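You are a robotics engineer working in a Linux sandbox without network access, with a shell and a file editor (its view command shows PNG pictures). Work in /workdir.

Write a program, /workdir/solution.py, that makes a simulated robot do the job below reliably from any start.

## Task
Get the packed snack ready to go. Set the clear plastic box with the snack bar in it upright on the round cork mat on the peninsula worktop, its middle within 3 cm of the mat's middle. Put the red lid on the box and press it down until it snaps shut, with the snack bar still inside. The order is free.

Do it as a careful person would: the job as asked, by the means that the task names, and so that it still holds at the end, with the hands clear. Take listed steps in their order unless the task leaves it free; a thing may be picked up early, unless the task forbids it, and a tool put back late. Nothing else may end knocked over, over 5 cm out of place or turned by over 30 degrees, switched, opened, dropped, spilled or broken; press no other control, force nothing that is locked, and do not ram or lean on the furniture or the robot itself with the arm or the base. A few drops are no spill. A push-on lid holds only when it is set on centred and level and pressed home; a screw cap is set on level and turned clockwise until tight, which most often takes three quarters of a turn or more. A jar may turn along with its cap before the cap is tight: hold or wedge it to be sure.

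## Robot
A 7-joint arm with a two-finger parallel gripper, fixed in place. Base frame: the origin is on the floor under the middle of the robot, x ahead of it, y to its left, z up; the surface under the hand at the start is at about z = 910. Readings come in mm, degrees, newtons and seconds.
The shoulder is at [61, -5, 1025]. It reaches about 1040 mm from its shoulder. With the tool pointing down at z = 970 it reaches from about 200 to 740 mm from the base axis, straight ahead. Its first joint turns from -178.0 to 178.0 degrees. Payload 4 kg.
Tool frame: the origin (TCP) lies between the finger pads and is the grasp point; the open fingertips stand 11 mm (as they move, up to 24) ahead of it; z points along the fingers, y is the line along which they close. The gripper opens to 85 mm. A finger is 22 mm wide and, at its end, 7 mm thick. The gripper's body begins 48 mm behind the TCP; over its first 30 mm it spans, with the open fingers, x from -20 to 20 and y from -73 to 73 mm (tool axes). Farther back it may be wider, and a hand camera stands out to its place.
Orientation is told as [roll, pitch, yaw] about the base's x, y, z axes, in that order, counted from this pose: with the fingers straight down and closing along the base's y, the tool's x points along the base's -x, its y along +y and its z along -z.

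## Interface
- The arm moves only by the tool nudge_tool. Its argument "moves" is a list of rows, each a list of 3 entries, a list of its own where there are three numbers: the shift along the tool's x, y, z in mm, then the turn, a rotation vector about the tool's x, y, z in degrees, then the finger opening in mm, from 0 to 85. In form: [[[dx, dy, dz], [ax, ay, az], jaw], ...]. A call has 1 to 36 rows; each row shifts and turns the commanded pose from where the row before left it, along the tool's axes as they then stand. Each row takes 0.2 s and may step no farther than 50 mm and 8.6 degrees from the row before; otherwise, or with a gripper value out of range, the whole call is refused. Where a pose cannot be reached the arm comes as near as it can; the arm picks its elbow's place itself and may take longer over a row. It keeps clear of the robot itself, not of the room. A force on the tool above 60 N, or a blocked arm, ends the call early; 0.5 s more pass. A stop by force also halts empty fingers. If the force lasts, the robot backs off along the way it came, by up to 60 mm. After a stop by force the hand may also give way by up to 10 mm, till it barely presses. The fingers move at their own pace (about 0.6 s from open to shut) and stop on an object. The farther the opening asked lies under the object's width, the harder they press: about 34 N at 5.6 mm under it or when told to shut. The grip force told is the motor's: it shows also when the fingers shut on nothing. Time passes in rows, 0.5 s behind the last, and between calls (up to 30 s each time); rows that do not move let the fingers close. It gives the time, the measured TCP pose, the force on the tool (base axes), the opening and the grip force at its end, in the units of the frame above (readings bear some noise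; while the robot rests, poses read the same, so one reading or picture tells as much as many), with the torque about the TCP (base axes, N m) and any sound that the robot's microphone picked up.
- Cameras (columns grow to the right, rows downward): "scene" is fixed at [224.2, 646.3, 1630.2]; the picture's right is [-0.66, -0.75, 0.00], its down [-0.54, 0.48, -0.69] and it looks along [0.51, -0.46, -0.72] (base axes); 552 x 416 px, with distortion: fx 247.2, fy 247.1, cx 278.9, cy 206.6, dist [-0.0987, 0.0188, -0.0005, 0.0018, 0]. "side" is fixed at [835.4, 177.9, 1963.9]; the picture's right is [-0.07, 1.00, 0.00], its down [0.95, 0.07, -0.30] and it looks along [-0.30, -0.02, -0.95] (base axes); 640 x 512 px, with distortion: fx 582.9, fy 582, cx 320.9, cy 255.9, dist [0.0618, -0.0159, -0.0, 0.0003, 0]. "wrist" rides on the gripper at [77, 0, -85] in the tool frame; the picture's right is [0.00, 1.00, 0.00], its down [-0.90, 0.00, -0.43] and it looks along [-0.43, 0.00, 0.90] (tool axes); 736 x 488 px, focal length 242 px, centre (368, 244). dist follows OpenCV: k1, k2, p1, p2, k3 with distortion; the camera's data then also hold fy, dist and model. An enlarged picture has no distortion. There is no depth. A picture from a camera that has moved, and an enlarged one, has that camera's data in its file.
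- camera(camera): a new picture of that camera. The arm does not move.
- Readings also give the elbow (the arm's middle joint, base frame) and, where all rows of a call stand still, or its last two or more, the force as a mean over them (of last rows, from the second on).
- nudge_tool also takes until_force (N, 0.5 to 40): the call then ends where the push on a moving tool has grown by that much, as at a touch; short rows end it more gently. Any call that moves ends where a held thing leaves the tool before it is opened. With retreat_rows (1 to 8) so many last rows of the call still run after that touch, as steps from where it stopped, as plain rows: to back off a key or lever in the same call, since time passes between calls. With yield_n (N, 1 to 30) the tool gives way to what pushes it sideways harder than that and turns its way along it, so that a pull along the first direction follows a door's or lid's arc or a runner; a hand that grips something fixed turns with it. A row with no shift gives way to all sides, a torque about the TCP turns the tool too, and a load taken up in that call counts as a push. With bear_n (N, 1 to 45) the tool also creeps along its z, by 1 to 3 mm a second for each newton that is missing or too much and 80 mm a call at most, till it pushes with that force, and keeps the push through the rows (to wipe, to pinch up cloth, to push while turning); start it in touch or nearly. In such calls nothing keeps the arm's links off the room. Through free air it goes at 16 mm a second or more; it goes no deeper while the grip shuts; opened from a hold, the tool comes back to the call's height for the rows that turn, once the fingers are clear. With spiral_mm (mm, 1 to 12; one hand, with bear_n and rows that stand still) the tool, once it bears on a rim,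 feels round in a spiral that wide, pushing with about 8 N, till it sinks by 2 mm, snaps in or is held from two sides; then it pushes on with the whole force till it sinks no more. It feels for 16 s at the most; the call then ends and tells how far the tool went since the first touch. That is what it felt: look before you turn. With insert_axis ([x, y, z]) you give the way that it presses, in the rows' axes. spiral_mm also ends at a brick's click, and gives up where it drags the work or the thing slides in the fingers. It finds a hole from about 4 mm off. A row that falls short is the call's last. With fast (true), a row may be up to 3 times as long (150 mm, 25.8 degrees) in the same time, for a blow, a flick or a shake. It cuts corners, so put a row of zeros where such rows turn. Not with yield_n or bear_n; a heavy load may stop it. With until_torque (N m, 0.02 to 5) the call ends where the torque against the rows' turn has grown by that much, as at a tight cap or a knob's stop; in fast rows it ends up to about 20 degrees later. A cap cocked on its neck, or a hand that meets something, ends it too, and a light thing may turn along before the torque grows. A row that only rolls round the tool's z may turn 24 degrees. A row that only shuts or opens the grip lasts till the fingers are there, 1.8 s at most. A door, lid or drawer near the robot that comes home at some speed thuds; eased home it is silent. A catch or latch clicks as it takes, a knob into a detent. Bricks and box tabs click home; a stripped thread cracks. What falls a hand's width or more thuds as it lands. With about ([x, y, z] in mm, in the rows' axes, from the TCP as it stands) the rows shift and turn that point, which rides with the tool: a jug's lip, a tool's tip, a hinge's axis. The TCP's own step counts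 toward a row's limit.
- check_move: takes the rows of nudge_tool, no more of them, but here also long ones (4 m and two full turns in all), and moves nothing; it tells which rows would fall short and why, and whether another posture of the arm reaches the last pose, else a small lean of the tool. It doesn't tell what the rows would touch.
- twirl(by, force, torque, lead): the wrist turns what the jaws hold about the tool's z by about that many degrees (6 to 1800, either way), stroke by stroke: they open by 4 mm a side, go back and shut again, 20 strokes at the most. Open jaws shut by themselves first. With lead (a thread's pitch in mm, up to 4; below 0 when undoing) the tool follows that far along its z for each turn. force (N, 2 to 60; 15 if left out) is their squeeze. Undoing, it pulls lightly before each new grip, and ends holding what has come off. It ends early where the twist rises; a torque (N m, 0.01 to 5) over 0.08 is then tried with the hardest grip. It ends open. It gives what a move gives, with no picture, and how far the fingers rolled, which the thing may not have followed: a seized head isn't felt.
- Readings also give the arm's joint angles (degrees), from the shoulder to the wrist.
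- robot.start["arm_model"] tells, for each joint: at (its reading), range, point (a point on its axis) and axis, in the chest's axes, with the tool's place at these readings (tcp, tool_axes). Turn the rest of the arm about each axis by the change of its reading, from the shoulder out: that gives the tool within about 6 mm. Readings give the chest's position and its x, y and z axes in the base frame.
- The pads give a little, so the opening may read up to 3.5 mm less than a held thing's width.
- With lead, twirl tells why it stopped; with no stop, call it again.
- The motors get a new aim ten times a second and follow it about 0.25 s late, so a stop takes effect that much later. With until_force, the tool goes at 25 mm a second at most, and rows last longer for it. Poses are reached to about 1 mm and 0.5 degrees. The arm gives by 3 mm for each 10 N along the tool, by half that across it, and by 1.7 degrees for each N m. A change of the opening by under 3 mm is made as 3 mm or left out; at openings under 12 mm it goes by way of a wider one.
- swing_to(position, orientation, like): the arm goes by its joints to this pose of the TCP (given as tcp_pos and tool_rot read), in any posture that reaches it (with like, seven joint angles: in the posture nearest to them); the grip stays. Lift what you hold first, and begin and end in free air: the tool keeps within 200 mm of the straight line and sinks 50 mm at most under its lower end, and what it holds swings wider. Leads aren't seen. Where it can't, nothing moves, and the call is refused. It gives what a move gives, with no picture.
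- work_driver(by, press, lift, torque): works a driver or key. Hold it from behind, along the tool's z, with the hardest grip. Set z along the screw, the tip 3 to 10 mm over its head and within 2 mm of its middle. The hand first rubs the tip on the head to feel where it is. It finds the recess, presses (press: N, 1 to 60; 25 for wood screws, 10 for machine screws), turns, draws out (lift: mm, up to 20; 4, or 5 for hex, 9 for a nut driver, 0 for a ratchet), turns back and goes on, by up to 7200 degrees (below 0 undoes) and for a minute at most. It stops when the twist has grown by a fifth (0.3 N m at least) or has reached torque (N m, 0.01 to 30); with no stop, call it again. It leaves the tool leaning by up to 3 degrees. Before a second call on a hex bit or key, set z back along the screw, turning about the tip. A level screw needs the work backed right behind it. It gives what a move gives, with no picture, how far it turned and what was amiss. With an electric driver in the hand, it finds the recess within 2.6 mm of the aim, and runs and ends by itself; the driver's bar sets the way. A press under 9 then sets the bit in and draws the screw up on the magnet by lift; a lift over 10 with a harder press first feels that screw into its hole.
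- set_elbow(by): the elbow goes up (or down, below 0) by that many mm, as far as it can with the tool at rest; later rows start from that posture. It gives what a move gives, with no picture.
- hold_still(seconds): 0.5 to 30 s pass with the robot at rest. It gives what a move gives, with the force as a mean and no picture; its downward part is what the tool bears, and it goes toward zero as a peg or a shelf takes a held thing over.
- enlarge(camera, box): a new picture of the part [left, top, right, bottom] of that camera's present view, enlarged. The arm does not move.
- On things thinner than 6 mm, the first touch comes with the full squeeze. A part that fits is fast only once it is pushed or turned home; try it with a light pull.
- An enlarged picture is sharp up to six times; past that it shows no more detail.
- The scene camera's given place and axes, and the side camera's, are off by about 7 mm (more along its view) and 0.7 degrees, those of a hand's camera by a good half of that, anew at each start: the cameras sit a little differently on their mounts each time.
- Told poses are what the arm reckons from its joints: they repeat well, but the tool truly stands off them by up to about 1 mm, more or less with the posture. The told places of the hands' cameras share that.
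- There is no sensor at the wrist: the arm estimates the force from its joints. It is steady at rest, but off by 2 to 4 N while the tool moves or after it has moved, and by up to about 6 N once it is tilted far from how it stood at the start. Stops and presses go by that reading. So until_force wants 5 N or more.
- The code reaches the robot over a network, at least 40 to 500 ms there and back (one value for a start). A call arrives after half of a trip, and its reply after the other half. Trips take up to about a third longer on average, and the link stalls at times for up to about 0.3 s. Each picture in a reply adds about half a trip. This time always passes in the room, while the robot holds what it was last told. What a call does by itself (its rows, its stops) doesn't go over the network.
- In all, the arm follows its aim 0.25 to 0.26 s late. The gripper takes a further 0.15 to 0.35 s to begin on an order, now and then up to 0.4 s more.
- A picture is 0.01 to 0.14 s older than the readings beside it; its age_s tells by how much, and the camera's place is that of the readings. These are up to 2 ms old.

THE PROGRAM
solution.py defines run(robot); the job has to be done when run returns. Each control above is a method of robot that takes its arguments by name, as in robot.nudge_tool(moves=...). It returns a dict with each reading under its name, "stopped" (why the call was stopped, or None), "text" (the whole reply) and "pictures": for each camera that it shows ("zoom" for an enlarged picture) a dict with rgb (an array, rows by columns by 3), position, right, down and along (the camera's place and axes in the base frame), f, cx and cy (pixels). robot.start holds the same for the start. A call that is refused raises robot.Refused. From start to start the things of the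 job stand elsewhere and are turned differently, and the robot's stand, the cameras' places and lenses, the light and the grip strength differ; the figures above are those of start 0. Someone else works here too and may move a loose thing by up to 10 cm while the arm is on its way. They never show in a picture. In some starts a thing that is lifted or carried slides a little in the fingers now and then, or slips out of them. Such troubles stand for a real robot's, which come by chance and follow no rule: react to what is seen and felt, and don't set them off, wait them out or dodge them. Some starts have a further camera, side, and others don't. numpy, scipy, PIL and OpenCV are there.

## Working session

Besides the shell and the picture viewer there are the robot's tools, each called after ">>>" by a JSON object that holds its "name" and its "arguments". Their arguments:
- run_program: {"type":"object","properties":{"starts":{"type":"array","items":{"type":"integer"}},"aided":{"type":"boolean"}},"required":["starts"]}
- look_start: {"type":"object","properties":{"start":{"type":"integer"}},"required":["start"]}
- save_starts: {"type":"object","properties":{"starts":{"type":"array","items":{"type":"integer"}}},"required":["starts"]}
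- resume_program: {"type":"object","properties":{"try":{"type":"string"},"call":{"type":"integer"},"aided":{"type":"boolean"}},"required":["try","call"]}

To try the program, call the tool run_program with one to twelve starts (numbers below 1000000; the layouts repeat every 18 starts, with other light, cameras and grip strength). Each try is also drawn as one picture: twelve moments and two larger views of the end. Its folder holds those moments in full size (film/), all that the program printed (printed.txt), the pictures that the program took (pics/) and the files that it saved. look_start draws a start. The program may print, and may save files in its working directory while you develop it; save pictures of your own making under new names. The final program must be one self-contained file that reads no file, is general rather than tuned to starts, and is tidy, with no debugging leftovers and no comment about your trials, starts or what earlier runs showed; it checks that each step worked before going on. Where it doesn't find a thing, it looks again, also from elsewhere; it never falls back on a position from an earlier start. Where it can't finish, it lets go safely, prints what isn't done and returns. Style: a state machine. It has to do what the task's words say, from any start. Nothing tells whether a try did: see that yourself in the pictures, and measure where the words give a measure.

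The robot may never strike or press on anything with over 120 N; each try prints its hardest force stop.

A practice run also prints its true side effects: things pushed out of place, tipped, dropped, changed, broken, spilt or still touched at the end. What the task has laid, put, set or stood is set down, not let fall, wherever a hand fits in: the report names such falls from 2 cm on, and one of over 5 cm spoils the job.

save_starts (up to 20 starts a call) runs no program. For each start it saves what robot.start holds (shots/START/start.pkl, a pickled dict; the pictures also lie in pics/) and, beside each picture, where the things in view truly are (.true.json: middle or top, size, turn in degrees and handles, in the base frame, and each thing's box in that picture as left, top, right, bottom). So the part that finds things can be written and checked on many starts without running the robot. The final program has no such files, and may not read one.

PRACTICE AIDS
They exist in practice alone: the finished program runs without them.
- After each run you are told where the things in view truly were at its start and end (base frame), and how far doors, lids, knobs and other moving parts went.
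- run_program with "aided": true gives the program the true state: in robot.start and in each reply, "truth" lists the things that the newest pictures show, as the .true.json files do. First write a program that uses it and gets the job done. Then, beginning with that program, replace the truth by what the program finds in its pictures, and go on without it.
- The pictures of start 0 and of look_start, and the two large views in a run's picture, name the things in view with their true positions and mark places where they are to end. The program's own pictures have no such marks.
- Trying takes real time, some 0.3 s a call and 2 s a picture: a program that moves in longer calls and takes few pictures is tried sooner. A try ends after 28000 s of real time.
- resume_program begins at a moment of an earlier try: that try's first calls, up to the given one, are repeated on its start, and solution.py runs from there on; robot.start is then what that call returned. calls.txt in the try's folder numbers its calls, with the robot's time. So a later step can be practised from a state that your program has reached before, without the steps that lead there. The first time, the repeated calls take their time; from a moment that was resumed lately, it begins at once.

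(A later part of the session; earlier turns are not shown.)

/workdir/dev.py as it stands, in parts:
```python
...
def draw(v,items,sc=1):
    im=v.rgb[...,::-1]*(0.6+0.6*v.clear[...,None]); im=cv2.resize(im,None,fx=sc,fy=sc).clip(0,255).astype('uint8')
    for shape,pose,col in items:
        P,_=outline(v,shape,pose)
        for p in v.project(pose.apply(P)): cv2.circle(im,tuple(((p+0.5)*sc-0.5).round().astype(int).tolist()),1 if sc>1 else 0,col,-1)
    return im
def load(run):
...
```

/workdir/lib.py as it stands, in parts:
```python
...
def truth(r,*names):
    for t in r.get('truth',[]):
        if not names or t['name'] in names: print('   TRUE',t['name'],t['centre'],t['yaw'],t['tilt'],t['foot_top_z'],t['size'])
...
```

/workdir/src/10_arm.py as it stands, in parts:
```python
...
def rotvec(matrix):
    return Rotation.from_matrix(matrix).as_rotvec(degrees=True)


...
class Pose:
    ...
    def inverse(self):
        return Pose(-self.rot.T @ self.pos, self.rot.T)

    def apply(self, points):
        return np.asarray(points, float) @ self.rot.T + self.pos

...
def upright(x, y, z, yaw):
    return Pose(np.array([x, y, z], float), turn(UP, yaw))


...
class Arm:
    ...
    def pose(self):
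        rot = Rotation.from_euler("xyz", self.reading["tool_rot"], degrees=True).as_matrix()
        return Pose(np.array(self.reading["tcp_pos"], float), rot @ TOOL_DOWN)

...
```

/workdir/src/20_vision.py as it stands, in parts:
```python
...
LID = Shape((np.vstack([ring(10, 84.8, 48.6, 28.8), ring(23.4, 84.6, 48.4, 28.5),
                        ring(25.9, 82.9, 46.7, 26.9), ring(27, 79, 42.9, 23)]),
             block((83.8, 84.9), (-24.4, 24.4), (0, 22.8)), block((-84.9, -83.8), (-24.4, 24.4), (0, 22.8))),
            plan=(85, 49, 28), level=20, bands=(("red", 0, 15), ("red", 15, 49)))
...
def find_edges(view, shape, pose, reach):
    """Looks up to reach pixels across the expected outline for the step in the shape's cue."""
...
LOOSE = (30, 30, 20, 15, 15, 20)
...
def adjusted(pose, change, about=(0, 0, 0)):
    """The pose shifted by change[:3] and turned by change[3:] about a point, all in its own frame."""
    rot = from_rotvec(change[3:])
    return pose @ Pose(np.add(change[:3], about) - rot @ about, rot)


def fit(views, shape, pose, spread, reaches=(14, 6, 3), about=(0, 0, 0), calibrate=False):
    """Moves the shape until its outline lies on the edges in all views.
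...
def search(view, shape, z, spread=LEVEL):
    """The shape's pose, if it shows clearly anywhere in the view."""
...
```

```bash
cd /workdir && cat src/30_job.py && cat hook.py dev.py rs.py
```

```text
# --------------------------------------------------------------------- job

MAT_THICKNESS = 6.0
SEAT = 42.0             # the foot of a lid that lies in its seat, over the box's foot
CLEAR_OF_BOX = 70.0     # the foot of a lid that passes over the box
RECESS = 23.0           # the floor of the lid's recess, over the lid's foot
CARRY = 26.0            # things are carried this low, so that a slip does no harm
BESIDE = 122.0          # from the box's middle to that of a lid waiting beside it
CRUISE = 135.0          # the TCP's height over the worktop at which the empty hand clears all
LID_LEAN = 18.0


# The lid's way into its seat, in the box's frame: x, y, foot height, dip of the +x end, dip of the pinched side.
# One tab goes down outside the box's rim and is drawn against it, then the pinched side likewise,
# so that the light box lines itself up before the opposite side comes down.
WAY_TO_SEAT = ((3.5, -2, 67, 3.5, 0), (3.5, -2, 61.5, 3.5, 0), (-2.2, -2, 61.5, 3.5, 0),
               (-1.2, -4, 57, 0, 5), (-1.2, -4, 51.5, 0, 5), (-1.2, 1.8, 51.5, 0, 5),
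               (-1.2, 0.8, 44.5, 0, 1.5), (-1.2, 0.8, 33, 0, 1.5))


def pinch(point, on_tool, lean, sideways=0.0, flipped=False):
    """The tool's pose in a thing's frame when it pinches the long side at -y, with on_tool at point."""
    rot = turn((0, 1, 0), sideways) @ turn((1, 0, 0), lean) @ TOOL_DOWN
    return Pose(np.array(point, float) - rot @ on_tool, rot @ turn(UP, 180 * flipped))


def box_pinch(lean=7.0, **how):
    return pinch((0, -42, 57), (0, 0, 2), lean, **how)


def lid_pinch(lean=LID_LEAN, **how):
    return pinch((0, -37, RECESS + 0.3), (0, 6, tip_ahead(12)), lean, **how)


def apart(a, b):
    return np.linalg.norm(flat(a.pos - b.pos))


def gap(box, lid):
    """The clearance between the box and the lid, seen from above."""
    return -BOX.depth((box.inverse() @ lid).apply(ring(15, *LID.plan))).max()


class Job:
    """Each state does one step, checks it and returns the next state."""

    def __init__(self, robot):
        self.arm = Arm(robot)
        self.eye = Eye(self.arm)
        self.worktop = 910.0
        self.worktop_felt = False
        self.mat = self.box = self.lid = None
        self.grip = None        # the tool's pose in the frame of what it holds
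        self.snapped = False
        self.done = False

    def run(self):
        state, setbacks = self.survey, 0
        while state:
            try:
                state = state()
            except Setback as setback:
                print(f"{state.__name__}: {setback}")
                setbacks += 1
                self.let_go()
                state = self.survey if setbacks < 6 else None
        print("done" if self.done else "not done")

    # ---- helpers

    def rise(self):
        if self.arm.aim.pos[2] < self.worktop + CRUISE - 1:
            self.arm.move(self.arm.within_reach(self.arm.aim.at_height(self.worktop + CRUISE)), step=30)

    def travel(self, goal, jaw=None):
        """Takes the empty hand to a pose, over everything on the worktop."""
        self.rise()
        over = [self.arm.within_reach(goal.at_height(self.worktop + CRUISE))] \
            if goal.pos[2] < self.worktop + CRUISE else []
        self.arm.move(*over, goal, jaw=jaw)

    def view_of(self, thing, shape, distance, roll):
        self.travel(self.eye.viewpoint(thing.pos + UP * shape.level, distance, roll), jaw=85)
        return self.eye.look()

    def let_go(self):
        if self.grip is not None and self.arm.width > 3:
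            self.arm.feel(self.arm.aim.at_height(self.worktop + 35))
            self.arm.grip(36)
        self.grip = None
        self.rise()

    def ground(self, thing):
        """The thing stood upright on whatever is under it."""
        on_mat = apart(thing, self.mat) < MAT.plan[0]
        return upright(*thing.pos[:2], self.worktop + MAT_THICKNESS * on_mat, thing.yaw)

    def find(self, shape, view, spread=LEVEL):
        """Finds a thing in the view, or else looks for it from other places."""
        def places():
            for camera in self.eye.fixed_cameras:
                yield from likely_places(self.eye.look(camera), shape, self.worktop, count=1)
            for x, y in ((550, 300), (550, -250), (650, 0), (420, 0)):
                yield upright(x, y, self.worktop, 0)

        pose = search(view, shape, self.worktop, spread)
        for place in places() if pose is None else ():
            pose = search(self.view_of(place, shape, 260, 0), shape, self.worktop, spread)
            if pose is not None:
                break
        if pose is None:
            raise Setback("a thing is not to be seen")
        return pose

    def choose_grip(self, thing, pinch_of, leans, sideways, free=lambda frame: True):
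        """The handiest pinch in reach: the thing's frame with the pinched side at -y, and the tool in it."""
        options = []
        roll_now = self.arm.lean_and_roll(self.arm.aim)[1]
        for half_turn, flipped, lean, side in itertools.product((0, 180), (False, True), leans, sideways):
            frame, grip = thing @ upright(0, 0, 0, half_turn), pinch_of(lean, sideways=side, flipped=flipped)
            tool = frame @ grip
            if free(frame) and self.arm.reaches(tool, tool.raised(CARRY)):
                roll = self.arm.lean_and_roll(tool)[1]
                options.append((abs(lean - leans[0]) + 2 * abs(side) - 10 * frame.rot[:, 1] @ self.arm.outward(frame.pos)
                                + abs(roll) / 30 + abs(roll - roll_now) / 100, frame, grip))
        if not options:
            raise Setback("no grip is in reach")
        return min(options, key=lambda option: option[0])[1:]

    def see_held(self, shape):
        """Measures how the thing sits in the fingers. Returns the view and the thing's pose."""
        view = self.eye.look()
        sighting = fit([view], shape, self.arm.pose @ self.first_grip.inverse(), PINCHED if shape is LID else LOOSE,
                       (45, 20, 8, 3), about=self.first_grip.apply((0, 0, 22)))
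        if self.arm.width < 3 or not sighting.sure:
            raise Setback("the thing is not in the fingers as it should be")
        self.grip = sighting.pose.inverse() @ self.arm.pose
        return view, sighting.pose

    def lid_stations(self, box, grip):
        """The tool's poses with the lid low beside the box, high beside it, and over it."""
        return [box @ upright(0, y, z, 0) @ grip
                for y, z in ((-BESIDE, CARRY - MAT_THICKNESS), (-BESIDE + 6, CLEAR_OF_BOX + 6), (0, CLEAR_OF_BOX))]

    # ---- states

    def survey(self):
        self.rise()
        self.arm.grip(85)
        self.arm.swing(self.arm.pose_for(np.array([440, 60, self.worktop + 370]), np.array([0, -22, 0]), 0))
        view = self.eye.look()
        self.mat = self.find(MAT, view).at_height(self.worktop)
        self.lid = self.find(LID, view)
        self.box = self.ground(self.find(BOX, view))
        if not self.worktop_felt:
            return self.feel_worktop
        return self.measure_box if apart(self.box, self.mat) < 15 else self.pick_box

    def feel_worktop(self):
        """Touches the mat lightly, so that all heights are known in the arm's own terms."""
        tool = self.arm.within_reach(self.arm.pose_for(self.mat.pos + UP * 70, np.zeros(3), 0))
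        self.travel(tool, jaw=0)
        if not self.arm.feel(tool.raised(-70), step=3):
            raise Setback("the mat was not felt")
        tips = self.arm.pose.apply(block((-11, 11), (-7, 7), (tip_ahead(0),)))
        print('felt', tips[:, 2].min() - MAT_THICKNESS, tool.tilt)
        self.worktop_felt = True
        return self.pick_box

    def pick_box(self):
        box, grip = self.choose_grip(self.box, box_pinch, (7, 10, 13, 16, 20), (0, 8, -8, 16, -16))
        self.travel(self.arm.within_reach((box @ grip).raised(55)), jaw=38)
        sighting = fit([self.eye.look()], BOX, box, LEVEL, (25, 10, 4, 3))
        if not sighting.sure or apart(sighting.pose, box) > 25:
            raise Setback("the box is not where it was")
        tool = self.ground(sighting.pose) @ grip
        self.arm.move(self.arm.within_reach(tool.raised(40)))
        if self.arm.feel(tool.raised(20), tool, step=5, force=8):
            raise Setback("the fingers met something on their way to the box's wall")
        self.arm.grip(0)
        self.grip = self.first_grip = grip
        if not 3 < self.arm.width < 16:
            raise Setback("the fingers missed the box's wall")
        self.arm.move(tool.raised(CARRY + 2), step=15)
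        return self.place_box

    def place_box(self):
        self.see_held(BOX)
        towards_lid = np.sign(np.cross(self.arm.outward(self.mat.pos), self.mat.pos - self.lid.pos)[2])
        for askew in (0, 15, 30, 45, 60, 75, 90):
            goal = self.ground(upright(*self.mat.pos, heading(self.arm.outward(self.mat.pos)) - 90 + askew * towards_lid))
            if any(self.arm.reaches(*self.lid_stations(goal.shifted(nearer * goal.rot[:, 1]), lid_pinch(flipped=flipped)))
                   for flipped in (False, True) for nearer in (-30,)):
                break
        self.arm.move(self.arm.within_reach((goal @ self.grip).raised(CARRY - MAT_THICKNESS + 2)), step=35, carrying=True)
        self.see_held(BOX)
        tool = self.arm.within_reach(goal @ self.grip)
        if not self.arm.feel(tool.raised(15), tool.raised(-25)):
            raise Setback("the box did not come down on the mat")
        self.arm.grip(38)
        self.grip, self.box = None, goal
        return self.measure_box

    def measure_box(self):
        first = np.copysign(90, self.arm.lean_and_roll(self.arm.aim)[1])
        views = [self.view_of(self.box, BOX, distance, roll) for distance, roll in ((130, first), (190, 0), (130, -first))]
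        sighting = fit(views[-1:], BOX, self.box, LEVEL, (25, 10, 4, 3))
        if not sighting.sure:
            raise Setback("the box is not where it was")
        self.box = self.eye.calibrate(views, BOX, self.ground(sighting.pose))
        mat = fit(views, MAT, self.mat, STANDING, (20, 8, 3))
        if not mat.sure:
            raise Setback("the mat is not where it was")
        self.mat = mat.pose
        if not shows_bar(views[1], self.box):
            raise Setback("the bar is not in the box")
        return self.pick_box if apart(self.box, self.mat) > 18 else self.pick_lid

    def pick_lid(self):
        lid, grip = self.choose_grip(self.ground(self.lid), lid_pinch, (LID_LEAN, 22, 12, 6), (0, 8, -8))
        self.travel(self.arm.within_reach((lid @ grip).raised(70)), jaw=44)
        sighting = fit([self.eye.look()], LID, lid, LOOSE, (25, 10, 4, 3))
        if not sighting.sure or apart(sighting.pose, lid) > 25:
            raise Setback("the lid is not where it was")
        lid = self.ground(sighting.pose)
        tool = lid @ grip
        self.arm.move(tool.raised(12), step=30)
        if not self.arm.feel(tool.raised(-22), step=2.5, force=5):
            raise Setback("the lid was not felt")
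        tips = self.arm.pose.apply(block((-11, 11), (-self.arm.width / 2, self.arm.width / 2), (tip_ahead(self.arm.width),)))
        inner = tips[np.argsort(lid.inverse().apply(tips)[:, 1])[2:]]
        felt = inner[:, 2].min() - RECESS
        print('lid felt', felt, 'seen', sighting.pose.pos[2])
        if abs(felt - lid.pos[2]) > 3:
            raise Setback("the finger is not in the lid's recess")
        tool = lid.at_height(felt) @ grip
        self.arm.move(tool)
        self.arm.grip(0)
        self.grip = self.first_grip = grip
        if not 6 < self.arm.width < 20:
            raise Setback("the fingers missed the lid's rim")
        self.arm.move(tool.raised(CARRY), step=13)
        return self.bring_lid

    def bring_lid(self):
        _, lid = self.see_held(LID)
        ways = []
        for box in (self.box, self.box @ upright(0, 0, 0, 180)):
            low, high, over = self.lid_stations(box, self.grip)
            along = np.clip(box.inverse().apply(lid.pos)[0], -190, 190)
            for goals in ([low], [low.shifted(along * box.rot[:, 0]), low]):
                path = self.arm.path(goals, carrying=True)
                if self.arm.reaches(*path, high, over) and min(gap(box, p @ self.grip.inverse()) for p in path) > 12:
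                    ways.append((len(path), box, goals))
        if not ways:
            raise Setback("there is no way for the lid to the box")
        _, self.box, goals = min(ways, key=lambda way: way[0])
        self.arm.move(*goals, carrying=True)
        view, lid = self.see_held(LID)
        view.hide([lid.apply(part) for part in LID.parts], 3)
        sighting = fit([view], BOX, self.box, STANDING)
        print('box check', sighting.support, sighting.visible, self.box.inverse().apply(sighting.pose.pos), sighting.pose.yaw - self.box.yaw)
        low, high, over = self.lid_stations(self.box, self.grip)
        self.arm.move(high, over, step=35, carrying=True)
        return self.seat_lid

    def seat_lid(self):
        self.see_held(LID)
        way = [adjusted(self.box, (x, y, z, side, end, 0), about=(0, 0, 10)) @ self.grip for x, y, z, end, side in WAY_TO_SEAT]
        touched = self.arm.feel(*way, step=3, force=5)
        lid = self.box.inverse() @ self.arm.pose @ self.grip.inverse()
        print('seat', touched, lid.pos, rotvec(lid.rot))
        self.arm.grip(32)
        self.grip, self.lid = None, self.box @ lid
        return self.check_lid

    def check_lid(self):
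        roll = self.arm.lean_and_roll(self.arm.aim)[1]
        views = [self.view_of(self.lid, LID, 130, roll)]
        sighting = fit(views, LID, self.lid, LOOSE, (25, 10, 4, 3))
        self.lid = sighting.pose
        lid = self.box.inverse() @ self.lid
        print('lid on box', sighting.support, lid.pos, rotvec(lid.rot))
        if self.snapped:
            self.done = True
            return None
        return self.press_lid

    def press_lid(self):
        middle = self.lid.apply((0, 0, RECESS))
        roll = self.arm.lean_and_roll(self.arm.aim)[1]
        rot = self.arm.within_reach(self.arm.pose_for(middle + UP * 45, np.zeros(3), roll)).rot
        tool = Pose(middle - rot[:, 2] * tip_ahead(0), rot)
        self.travel(tool.raised(20), jaw=0)
        if not self.arm.feel(tool.raised(-12), step=3):
            raise Setback("the lid was not felt")
        self.arm.sounds.clear()
        touch = self.arm.aim
        for depth in range(4, 50, 4):
            stopped = self.arm.follow([touch.raised(-depth)], pressing=True)
            print('press', depth, self.arm.force, self.arm.pose.pos - touch.pos, self.arm.sounds)
            if stopped or self.arm.sounds or self.arm.force[2] > 50:
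                break
        self.snapped = any("snap" in sound for sound in self.arm.sounds)
        self.arm.move(touch.raised(15), step=15)
        return self.check_lid


def run(robot):
    Job(robot).run()


# ---- DEV HOOK
import pickle, time, traceback, sys
np.set_printoptions(suppress=True, precision=1, linewidth=200)
_LOG = []
class _Spy:
    def __init__(s, r): s._r = r; s.start = r.start; s.Refused = r.Refused; s.n = 0; s.truth = {}
    def __getattr__(s, name):
        f = getattr(s._r, name)
        def call(**kw):
            r = f(**kw); s.n += 1
            tr = ''
            for t in r.get('truth', []):
                key = (t['centre'], t['yaw'], t['tilt'])
                if s.truth.get(t['name']) != key:
                    s.truth[t['name']] = key; tr += ' | %s %s y%s t%s z%s' % (t['name'][:8], t['centre'], t['yaw'], t['tilt'], t['foot_top_z'])
            extra = [k for k in r if k.startswith('out of') or k.startswith('fell')]
            if name == 'camera': print('   #%d camera' % s.n, [k for k in r if k not in ('truth','pictures','text','stopped')] or '', tr); r0 = r; r = dict(_job.arm.reading, **r)
            else: print('   #%d %s t%.1f %s q%s w%.1f Fz%.1f %s %s %s%s' % (s.n, name[:5], r['time_s'], r['tcp_pos'], np.round(r['joint angles']).astype(int), r['width'], r['contact_force'][2], (r['stopped'] or '')[:60], r.get('heard', ''), extra or '', tr))
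            if name == 'camera': _LOG.append(dict(n=s.n, cam=kw['camera'], tcp_pos=r['tcp_pos'], tool_rot=r['tool_rot'], width=r['width'], truth=r.get('truth'), mount=(_job.eye.mount.pos, _job.eye.mount.rot)))
            return r
        return call
_fit = fit
def fit(views, shape, pose, spread, *a, **k):
    r = _fit(views, shape, pose, spread, *a, **k)
    n = {id(LID): 'lid', id(BOX): 'box', id(MAT): 'mat'}.get(id(shape), '?')
    print('      fit %s[%d] %s sup %.2f vis %.2f -> %s yaw %.1f tilt %.1f' % (n, len(views), sys._getframe(1).f_code.co_name, r.support, r.visible, r.pose.apply([0, 0, {'lid': 18.5, 'box': 30.5}.get(n, 3)]), r.pose.yaw, r.pose.tilt))
    if k.get('calibrate'):
        d = CAMERA_MOUNT.inverse() @ views[0].mount; print('      mount', d.pos, rotvec(d.rot))
    return r
def _traced(name):
    f = getattr(Job, name)
    def g(self, *a, **k):
        print('==', name); return f(self, *a, **k)
    g.__name__ = name; setattr(Job, name, g)
_src = [n for n in Job.__dict__]
for _n in _src[_src.index('survey'):]:
    if callable(Job.__dict__[_n]): _traced(_n)
_held = Job.see_held
def _see_held(self, shape):
    before = self.grip; r = _held(self, shape); d = before @ self.grip.inverse()
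    print('      in hand change', d.pos, rotvec(d.rot)); return r
Job.see_held = _see_held
def run(robot):
    global _job
    _job = Job(_Spy(robot))
    try: _job.run()
    except Exception: traceback.print_exc(file=sys.stdout)
    pickle.dump(_LOG, open('log.pkl', 'wb'))
import pickle,sys,json,time,glob
exec(open('src/10_arm.py').read()); exec(open('src/20_vision.py').read())
np.set_printoptions(suppress=True,precision=2,linewidth=170)
def wview(pic,tool,width,mount=CAMERA_MOUNT):
    v=View(pic,tool,mount); v.hide([tool.apply(p) for p in gripper_parts(width)],8); return v
def toolpose(r):
    return Pose(np.array(r['tcp_pos'],float),Rotation.from_euler("xyz", r["tool_rot"], degrees=True).as_matrix()@TOOL_DOWN)
def draw(v,items,sc=1):
    im=v.rgb[...,::-1]*(0.6+0.6*v.clear[...,None]); im=cv2.resize(im,None,fx=sc,fy=sc).clip(0,255).astype('uint8')
    for shape,pose,col in items:
        P,_=outline(v,shape,pose)
        for p in v.project(pose.apply(P)): cv2.circle(im,tuple(((p+0.5)*sc-0.5).round().astype(int).tolist()),1 if sc>1 else 0,col,-1)
    return im
def load(run):
    import os
    L=pickle.load(open(f'runs/{run}/log.pkl','rb')); out={}
    F=[f[:-4] for f in sorted(glob.glob(f'runs/{run}/pics/*.png')) if not os.path.basename(f).startswith('000')]
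    assert len(F)==len(L),(len(F),len(L))
    for d,f in zip(L,F):
        pic=json.load(open(f+'.json')); pic['rgb']=cv2.imread(f+'.png')[...,::-1]
        if d['cam']=='wrist':
            v=View(pic,toolpose(d),Pose(*d['mount'])); v.hide([v.base.apply(p) for p in gripper_parts(d['width'])],4)
        else: v=View(pic)
        v.truth={t['name']:t for t in d['truth'] or []}; v.width=d['width']
        out[d['n']]=v
    return out
import sys,glob,re
pat=sys.argv[1]
for d in sorted(glob.glob(f'runs/{pat}_start*'),key=lambda x:int(x.split('start')[1])):
    L=open(d+'/printed.txt').read().splitlines()
    print('#####',d,L[-1][:100])
    for l in L:
        if l.startswith('   #') or l.startswith('==') or l.startswith('press '):
            if 'left the tool' in l or 'thud' in l or 'out of' in l: print(l[:200])
            continue
        if l.startswith('      fit'):
            m=re.search(r'sup ([\d.]+)',l)
            if float(m.group(1))<0.85: print(l[:200])
            continue
        if 'in hand change' in l:
            x=[abs(float(a)) for a in re.findall(r'-?\d+\.\d*',l)]
            if max(x)>3.5: print(l)
            continue
        if len(sys.argv)>2 and l.split()[0] in ('felt','lid','box','seat','mount','done'): continue
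        print(l[:200])
```

```bash
cd /workdir && sed -n 1,200p runs/015_start10/printed.txt | cut -c1-220 | sed -n '/== pick_lid/,$p' | head -24; cat > t8.py <<'E'
exec(open('dev.py').read())
ims=[]
for run,n in (('015_start10',26),('015_start12',None),('015_start4',None)):
    V=load(run)
    if n is None:
        L=open(f'runs/{run}/printed.txt').read().split('== pick_lid')[1]
        import re
        n=int(re.search(r'#(\d+) camera',L).group(1))
    v=V[n]; t=[t for k,t in v.truth.items() if 'lid' in k][0]
    print(run,n,t['centre'],t['yaw'],t['tilt'])
    tp=upright(t['centre'][0],t['centre'][1],910,t['yaw'])
    s=fit([v],LID,tp,LOOSE,(25,10,4,3)); print(s.support,s.visible,s.pose.pos,s.pose.yaw,s.pose.tilt)
    ims.append(draw(v,[(LID,tp,(0,255,0)),(LID,s.pose,(255,0,0))],1))
cv2.imwrite('o.png',np.vstack(ims))
E
python t8.py
```

```text
== pick_lid
   #25 nudge t49.4 [415.3, -121.6, 1024.4] q[  4  -1  30 115 -10  50 -59] w43.6 Fz0.1   
   #26 camera ['taken'] 
      fit lid[1] pick_lid sup 0.80 vis 0.80 -> [ 461.8 -122.7  924.9] yaw -86.8 tilt 4.3
   #27 nudge t51.1 [413.0, -124.5, 966.0] q[  2   4  31 122 -18  40 -45] w43.6 Fz-1.5   
   #28 nudge t53.9 [413.3, -124.3, 946.1] q[  1   6  31 124 -22  36 -41] w43.6 Fz1.0 stopped in row 11: the force on the tool changed by as much   
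lid felt 909.0461277598804 seen 906.4252156917106
   #29 nudge t54.8 [410.9, -124.5, 953.3] q[  1   6  31 124 -21  38 -42] w43.6 Fz0.1   
   #30 nudge t56.8 [411.0, -125.0, 953.5] q[  1   6  31 124 -21  38 -42] w12.8 Fz0.4    | food box [508.0, 144.0, 946.0] y108.0 t0 z[916.0, 977.0] | round pl [504.0, 144.0, 913.0] y111.0 t0 z[910.0, 916.0] | lid [460.0, 
   #31 nudge t58.2 [411.3, -123.9, 980.1] q[  2   3  31 120 -16  43 -48] w0.0 Fz0.1 stopped in row 3: the held thing left the tool; the commande   | lid [461.0, -120.0, 931.0] y93.0 t2 z[920.0, 943.0] | snack ba [506.0, 
pick_lid: stopped in row 3: the held thing left the tool; the commanded pose is now the measured one
   #32 nudge t60.3 [410.9, -124.5, 1044.8] q[  3  -2  30 112 -10  55 -56] w0.0 Fz-0.6   
== survey
   #33 nudge t62.0 [410.9, -124.5, 1044.8] q[  3  -2  30 112 -10  55 -56] w85.2 Fz-0.6   
   #34 swing t65.6 [440.1, 60.4, 1279.9] q[23 -3 10 70  5 91 -2] w85.2 Fz-0.6   
   #35 camera ['taken'] 
      fit mat[1] search sup 0.99 vis 0.93 -> [502.5 142.8 911.9] yaw 0.7 tilt 0.0
      fit lid[1] search sup 0.99 vis 0.86 -> [ 461.4 -122.2  927.3] yaw 94.2 tilt 0.0
      fit box[1] search sup 1.00 vis 1.00 -> [506.5 142.8 950. ] yaw 108.3 tilt 0.0
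== measure_box
   #36 nudge t71.3 [524.8, 85.0, 1075.9] q[12 22  2 73 -1 85 98] w85.2 Fz0.6   
   #37 camera ['taken'] 
   #38 nudge t74.7 [449.8, 123.1, 1135.6] q[30 13 17 76 -4 92  4] w85.2 Fz0.8   
   #39 camera ['taken'] 
015_start10 26 [460.0, -122.0, 928.0] 90.0 0
0.8068965517241379 0.8011049723756906 [ 461.88 -121.33  906.45] 93.17558141151741 4.372272827727508
015_start12 26 [460.0, -128.0, 928.0] 90.0 0
0.7409638554216867 0.9021739130434783 [ 462.3  -128.76  906.71] 94.53409956402459 5.368447756391887
015_start4 26 [748.0, -310.0, 928.0] 90.0 0
0.8827160493827161 0.8617021276595744 [ 748.84 -311.51  911.22] 90.04308123763667 6.532334290012611
```

View /workdir/o.png

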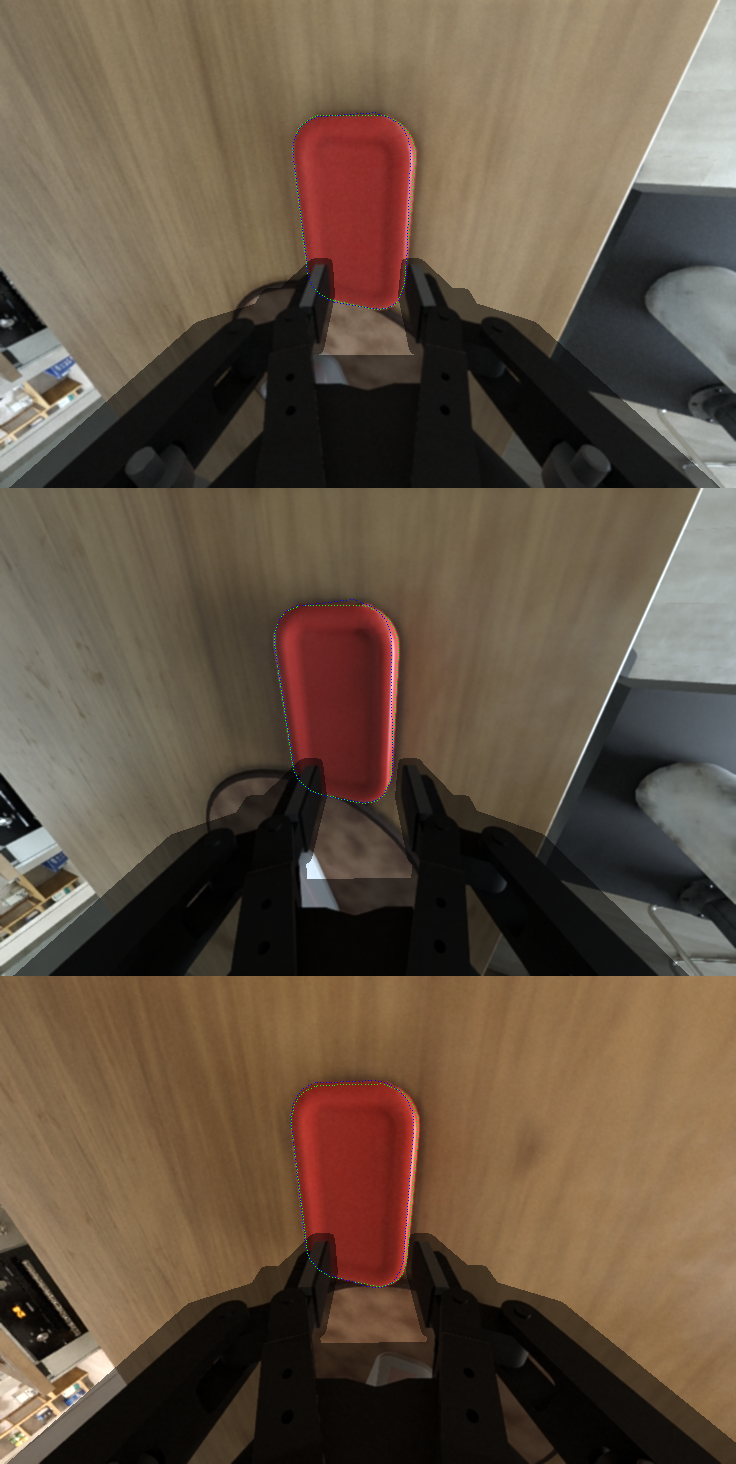

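```bash
cd /workdir && cat > t8.py <<'E'
exec(open('dev.py').read())
ims=[]
for run,n in (('015_start10',26),('015_start12',26),('015_start4',26)):
    V=load(run)
    v=V[n]; t=[t for k,t in v.truth.items() if 'lid' in k][0]
    tp=upright(t['centre'][0],t['centre'][1],910,t['yaw'])
    s=fit([v],LID,tp,LOOSE,(25,10,4,3)); print(s.support,s.visible,s.pose.pos,s.pose.yaw,s.pose.tilt)
    im=draw(v,[(LID,tp,(0,255,0))],4)
    e=find_edges(v,LID,s.pose,3)
    for p,f in zip(e.pixels,e.found):
        cv2.circle(im,tuple(((p+0.5)*4-0.5).round().astype(int).tolist()),1,(255,255,0) if f else (0,0,0),-1)
    ims.append(im[90*4:330*4,270*4:440*4])
    print(v.rgb[180,400:426].round().astype(int).T)
    print(v.cues['red'][180,400:426])
cv2.imwrite('o.png',np.hstack(ims))
E
python t8.py
```

```text
0.8068965517241379 0.8011049723756906 [ 461.88 -121.33  906.45] 93.17558141151741 4.372272827727508
[[121 125 129 134 140 145 147 150 158 178 192 183 174 162 132 103  91  88  88  91  94  99 105 109 112 113]
 [ 38  39  40  42  46  49  52  58  73 101 116 102  90  87  75  66  66  68  70  71  74  80  85  89  92  93]
 [ 34  35  38  41  44  47  50  57  75 106 122 106  89  80  64  51  49  50  51  51  54  58  63  66  69  69]]
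[1.01 1.01 1.02 1.01 0.99 0.96 0.93 0.85 0.7  0.53 0.47 0.54 0.61 0.58 0.51 0.4  0.28 0.23 0.21 0.22 0.21 0.2  0.19 0.18 0.18 0.18]
0.7409638554216867 0.9021739130434783 [ 462.3  -128.76  906.71] 94.53409956402459 5.368447756391887
[[60 58 59 62 67 72 77 80 82 84 86 87 88 88 88 88 88 87 88 89 90 90 90 90 91 92]
 [41 43 43 45 48 52 55 57 58 60 61 62 62 63 62 63 63 63 64 64 65 65 65 65 67 68]
 [33 35 35 36 38 40 43 43 44 45 45 46 46 47 46 46 47 47 47 47 48 48 48 48 49 50]]
[0.31 0.25 0.26 0.28 0.29 0.29 0.3  0.3  0.3  0.3  0.31 0.31 0.3  0.3  0.3  0.3  0.29 0.29 0.28 0.29 0.29 0.29 0.29 0.28 0.27 0.27]
0.8827160493827161 0.8617021276595744 [ 748.84 -311.51  911.22] 90.04308123763667 6.532334290012611
[[105 111 117 123 129 133 139 145 152 157 159 178 219 228 203 193 173 108  72  66  67  69  73  77  82  87]
 [ 30  33  35  37  37  37  38  41  45  50  57  86 136 140 102  88  85  47  36  41  44  45  47  50  53  57]
 [ 22  25  27  30  30  30  31  33  37  41  48  77 126 129  89  73  69  32  22  27  29  30  31  32  34  36]]
[1.06 1.05 1.04 1.05 1.08 1.12 1.13 1.11 1.07 1.03 0.93 0.67 0.45 0.46 0.64 0.73 0.66 0.72 0.59 0.4  0.36 0.36 0.37 0.37 0.37 0.37]
```

View /workdir/o.png

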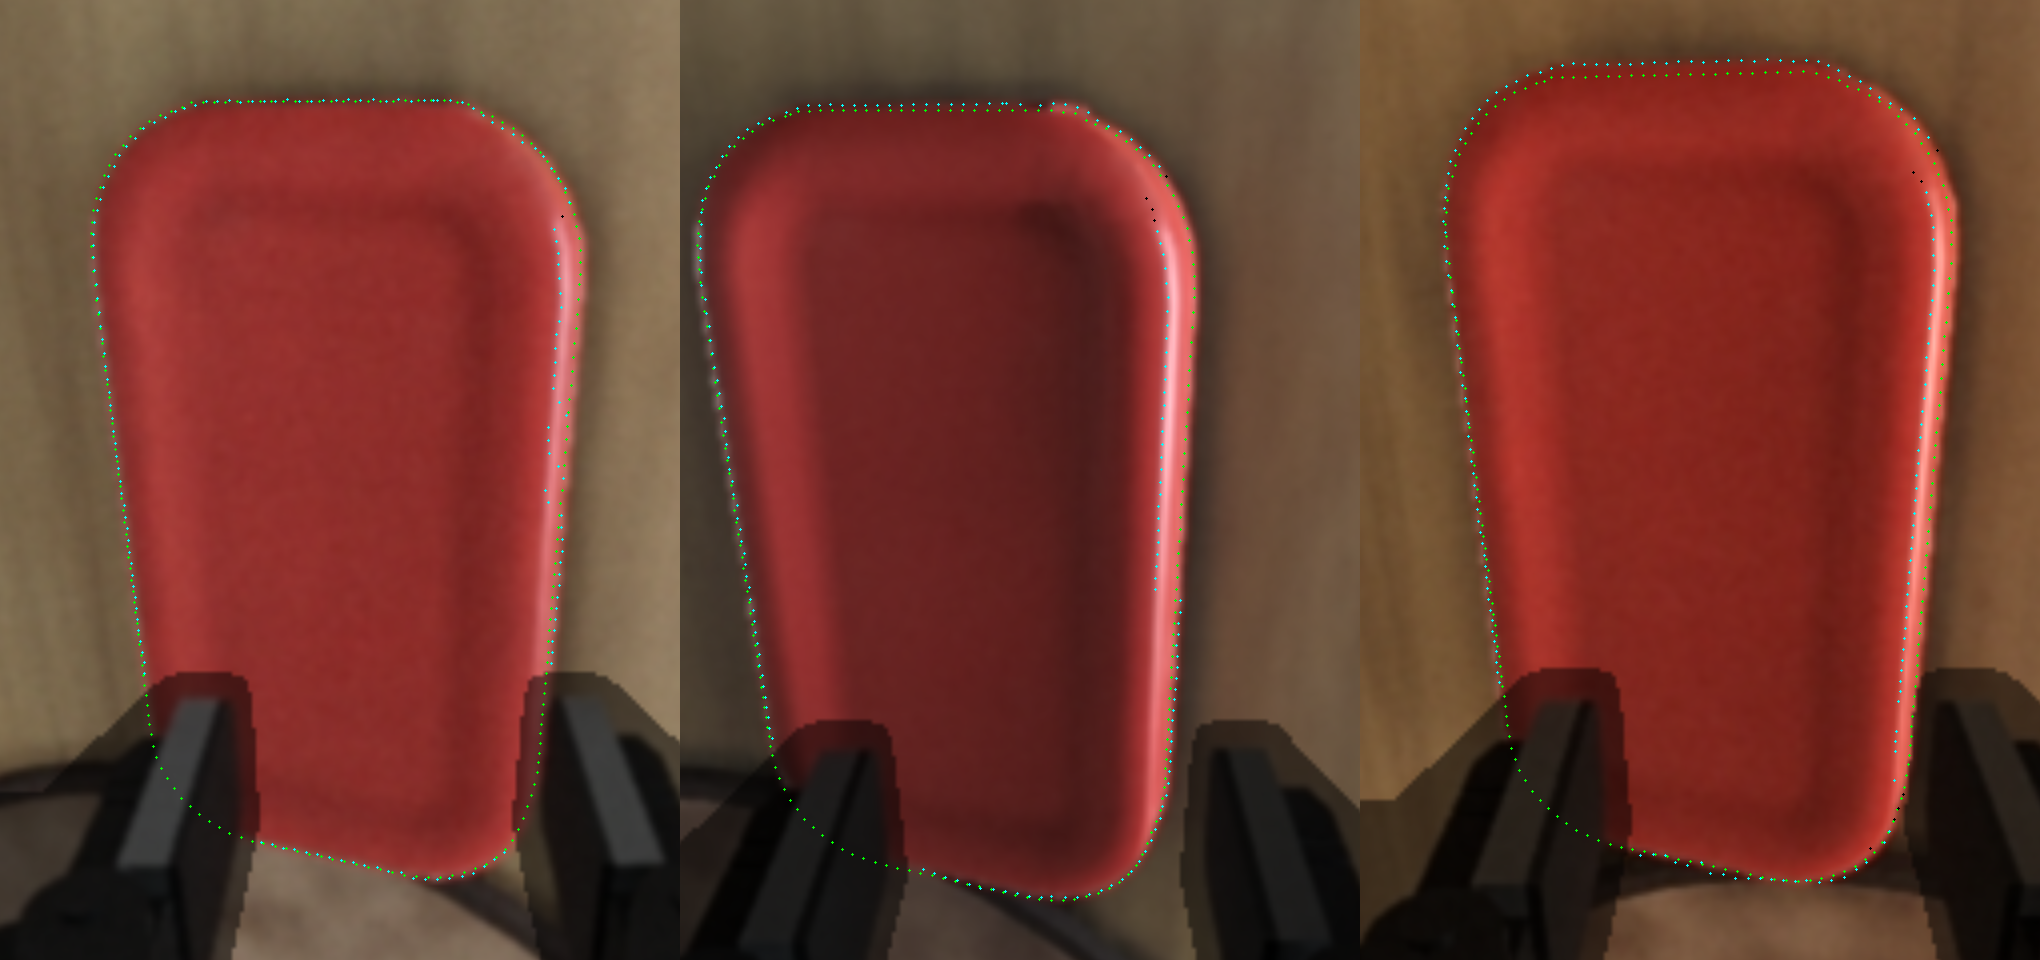

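```bash
cd /workdir && ls runs | tr '\n' ' '; cat > t9.py <<'E'
exec(open('dev.py').read())
import re,os
def hue(v,c=20):
    r,g,b=np.moveaxis(v.rgb,2,0); return (r-2*g+b)/(v.rgb.max(2)-v.rgb.min(2)+c)
for run in sorted(os.listdir('runs')):
    if run[:3] not in('014','015'): continue
    V=load(run); txt=open(f'runs/{run}/printed.txt').read()
    for blk in txt.split('== ')[1:]:
        st=blk.split('\n')[0]
        if st not in('pick_lid','check_lid'): continue
        m=re.search(r'#(\d+) camera',blk)
        if not m: continue
        v=V[int(m.group(1))]; t=[t for k,t in v.truth.items() if 'lid' in k]
        if not t: continue
        t=t[0]
        if t['tilt']>0 and st=='pick_lid': continue
        tp=upright(t['centre'][0],t['centre'][1],t['centre'][2]-18.5,t['yaw'])
        st0=adjusted(tp,(3,-3,1,0,0,2))
        out=''
        for k in range(2):
            if k: v.cues['red']=hue(v)
            s=fit([v],LID,st0,LOOSE,(25,10,4,3)); d=tp.inverse()@s.pose
            out+=' | %.2f %s %s'%(s.support,np.round(d.apply((0,0,18.5))-(0,0,18.5),1),np.round(rotvec(d.rot),1))
        print(run,st[:5],out)
E
python t9.py
```

```text
002_start0 003_start0 004_start0 005_start0 006_start2 007_start0 008_start0 008_start2 008_start3 009_start0 009_start7 010_start1 010_start10 010_start15 010_start2 010_start4 010_start7 011_start2 012_start2 013_start2 014_start2 015_start0 015_start1 015_start10 015_start11 015_start12 015_start3 015_start4 015_start5 015_start6 015_start7 015_start8 015_start9 014_start2 pick_  | 0.98 [ 0.6 -0.   0.4] [-0.8 -0.1  0.2] | 0.98 [ 0.6 -0.   0.4] [-0.8 -0.1  0.2]
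015_start0 pick_  | 1.00 [-0.2 -0.4  0.6] [-1.  -0.2 -0. ] | 0.99 [-0.2 -0.4  0.6] [-0.9 -0.2 -0. ]
015_start0 check  | 1.00 [ 0.9 -0.9  0.2] [ 0.1  0.8 -0.4] | 1.00 [ 0.9 -0.9  0.2] [ 0.1  0.8 -0.4]
015_start0 check  | 1.00 [-0.2  0.2  0.7] [-0.3  0.7 -0.3] | 1.00 [-0.2  0.2  0.7] [-0.3  0.7 -0.3]
015_start1 pick_  | 0.99 [0.  0.6 0.9] [-1.2 -0.1  0.1] | 0.99 [0.  0.6 1. ] [-1.2 -0.1  0.1]
015_start1 check  | 1.00 [-0.3  0.3  0.6] [-1.2  0.4 -0.5] | 1.00 [-0.3  0.3  0.6] [-1.2  0.4 -0.5]
015_start1 check  | 1.00 [-0.7 -0.1  0.8] [-1.2  0.5 -0.5] | 1.00 [-0.7 -0.1  0.8] [-1.2  0.5 -0.5]
015_start10 pick_  | 0.81 [-0.7 -1.6 -3.1] [-0.9 -4.3  3.2] | 0.97 [0.1 0.9 0.2] [-1.5 -0.3  0.3]
015_start11 pick_  | 0.99 [-0.3 -0.4  0.8] [-1.  -0.3  0.4] | 0.99 [-0.3 -0.4  0.8] [-1.  -0.3  0.4]
015_start11 check  | 1.00 [0.8 0.2 0.6] [ 0.3  0.7 -0.1] | 1.00 [0.8 0.2 0.6] [ 0.3  0.7 -0.1]
015_start11 check  | 1.00 [0.8 0.3 1.6] [-0.   0.7 -0.1] | 1.00 [0.8 0.3 1.6] [-0.   0.7 -0.1]
015_start12 pick_  | 0.74 [-2.4 -3.  -2.8] [ 2.  -4.9  4.5] | 0.99 [-0.9  0.7  0.6] [-0.2  0.   0.2]
015_start12 pick_  | 0.87 [-2.2 -3.8 -1.6] [ 5.8 -1.4  1.1] | 0.99 [-2.3  1.2  0.4] [-0.7 -0.2  0.4]
015_start12 pick_  | 0.87 [-1.  -4.4 -1.2] [ 5.5 -1.6  1. ] | 1.00 [-1.   0.7  0.9] [-1.1 -0.5  0.4]
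015_start12 pick_  | 0.87 [-0.9 -4.7 -1.4] [ 5.9 -1.2  0.9] | 0.99 [-1.   0.3  0.4] [-0.9 -0.3  0.4]
015_start3 pick_  | 1.00 [0.1 0.6 0.1] [-1.5 -0.1  0.7] | 0.99 [0.1 0.6 0.1] [-1.5 -0.2  0.7]
015_start3 check  | 1.00 [ 0.4  0.1 -0.3] [0.2 0.9 0.9] | 1.00 [ 0.4  0.2 -0.2] [0.  0.8 1. ]
015_start3 check  | 1.00 [0.5 0.2 0.6] [0.3 0.7 0.9] | 1.00 [0.5 0.3 0.6] [0.  0.7 1. ]
015_start4 pick_  | 0.87 [-1.8 -2.9  1.5] [ 6.4 -0.9  0.1] | 0.98 [-1.6  1.4  2.6] [-1.2 -0.5  0.1]
015_start4 check  | 0.97 [-1.9 -0.5 -1. ] [ 2.1 -1.5  0.2] | 0.99 [-1.7 -0.3 -1. ] [ 1.6 -1.  -0. ]
015_start4 check  | 0.98 [-2.7 -0.9 -0.8] [ 2.  -1.3  0.1] | 0.98 [-2.5 -0.7 -0.7] [ 1.4 -0.8 -0.1]
015_start5 pick_  | 0.97 [-1.4  0.3  1.7] [-0.4 -0.3 -0.4] | 0.97 [-1.4  0.3  1.7] [-0.4 -0.3 -0.4]
015_start5 check  | 1.00 [-1.3  0.   0.4] [ 0.1  0.2 -0.2] | 1.00 [-1.3  0.   0.4] [ 0.1  0.2 -0.2]
015_start5 check  | 0.99 [-1.2  0.1  0.8] [ 0.2 -0.1 -0.4] | 1.00 [-1.2  0.1  0.8] [ 0.2 -0.1 -0.4]
015_start6 pick_  | 1.00 [-0.6  0.6  1.8] [-0.3  0.  -0.4] | 1.00 [-0.6  0.6  1.8] [-0.3  0.  -0.4]
015_start6 check  | 1.00 [0.2 0.1 1.2] [ 0.   0.4 -0.3] | 1.00 [0.2 0.1 1.2] [ 0.   0.4 -0.3]
015_start6 check  | 1.00 [0.  0.1 2.1] [-0.1  0.6 -0.3] | 1.00 [0.  0.1 2.1] [-0.1  0.6 -0.3]
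015_start7 pick_  | 0.96 [ 0.2 -0.2  0.7] [-0.9  0.   0. ] | 0.99 [ 0.3 -0.1  0.8] [-0.9  0.1 -0.1]
015_start7 check  | 1.00 [1.  0.6 0. ] [ 0.1  0.5 -0. ] | 1.00 [1.  0.6 0. ] [ 0.1  0.5 -0. ]
015_start7 check  | 1.00 [0.5 0.3 1.5] [-0.1  0.9 -0.1] | 1.00 [0.4 0.3 1.5] [-0.1  0.9 -0.1]
015_start8 pick_  | 0.99 [0.2 0.4 1.5] [-1.3  0.3 -0.1] | 0.99 [0.2 0.4 1.5] [-1.3  0.3 -0.1]
015_start8 check  | 1.00 [-0.7  0.1  1.1] [-1.   0.8  0.3] | 1.00 [-0.7  0.1  1.1] [-1.   0.8  0.3]
015_start8 check  | 1.00 [-0.4  0.1  2.4] [-1.3  0.9  0.3] | 1.00 [-0.4  0.1  2.4] [-1.3  0.9  0.3]
015_start9 pick_  | 0.99 [-0.3  0.5  0.3] [-1.  -0.6 -0. ] | 0.99 [-0.3  0.5  0.3] [-1.  -0.6 -0. ]
015_start9 check  | 1.00 [0.1 0.2 0.7] [ 0.1  1.  -0.6] | 1.00 [0.1 0.3 0.8] [ 0.1  1.  -0.6]
015_start9 check  | 1.00 [0.1 0.6 0.6] [ 0.1  0.7 -0.5] | 1.00 [0.1 0.7 0.6] [ 0.   0.7 -0.5]
```

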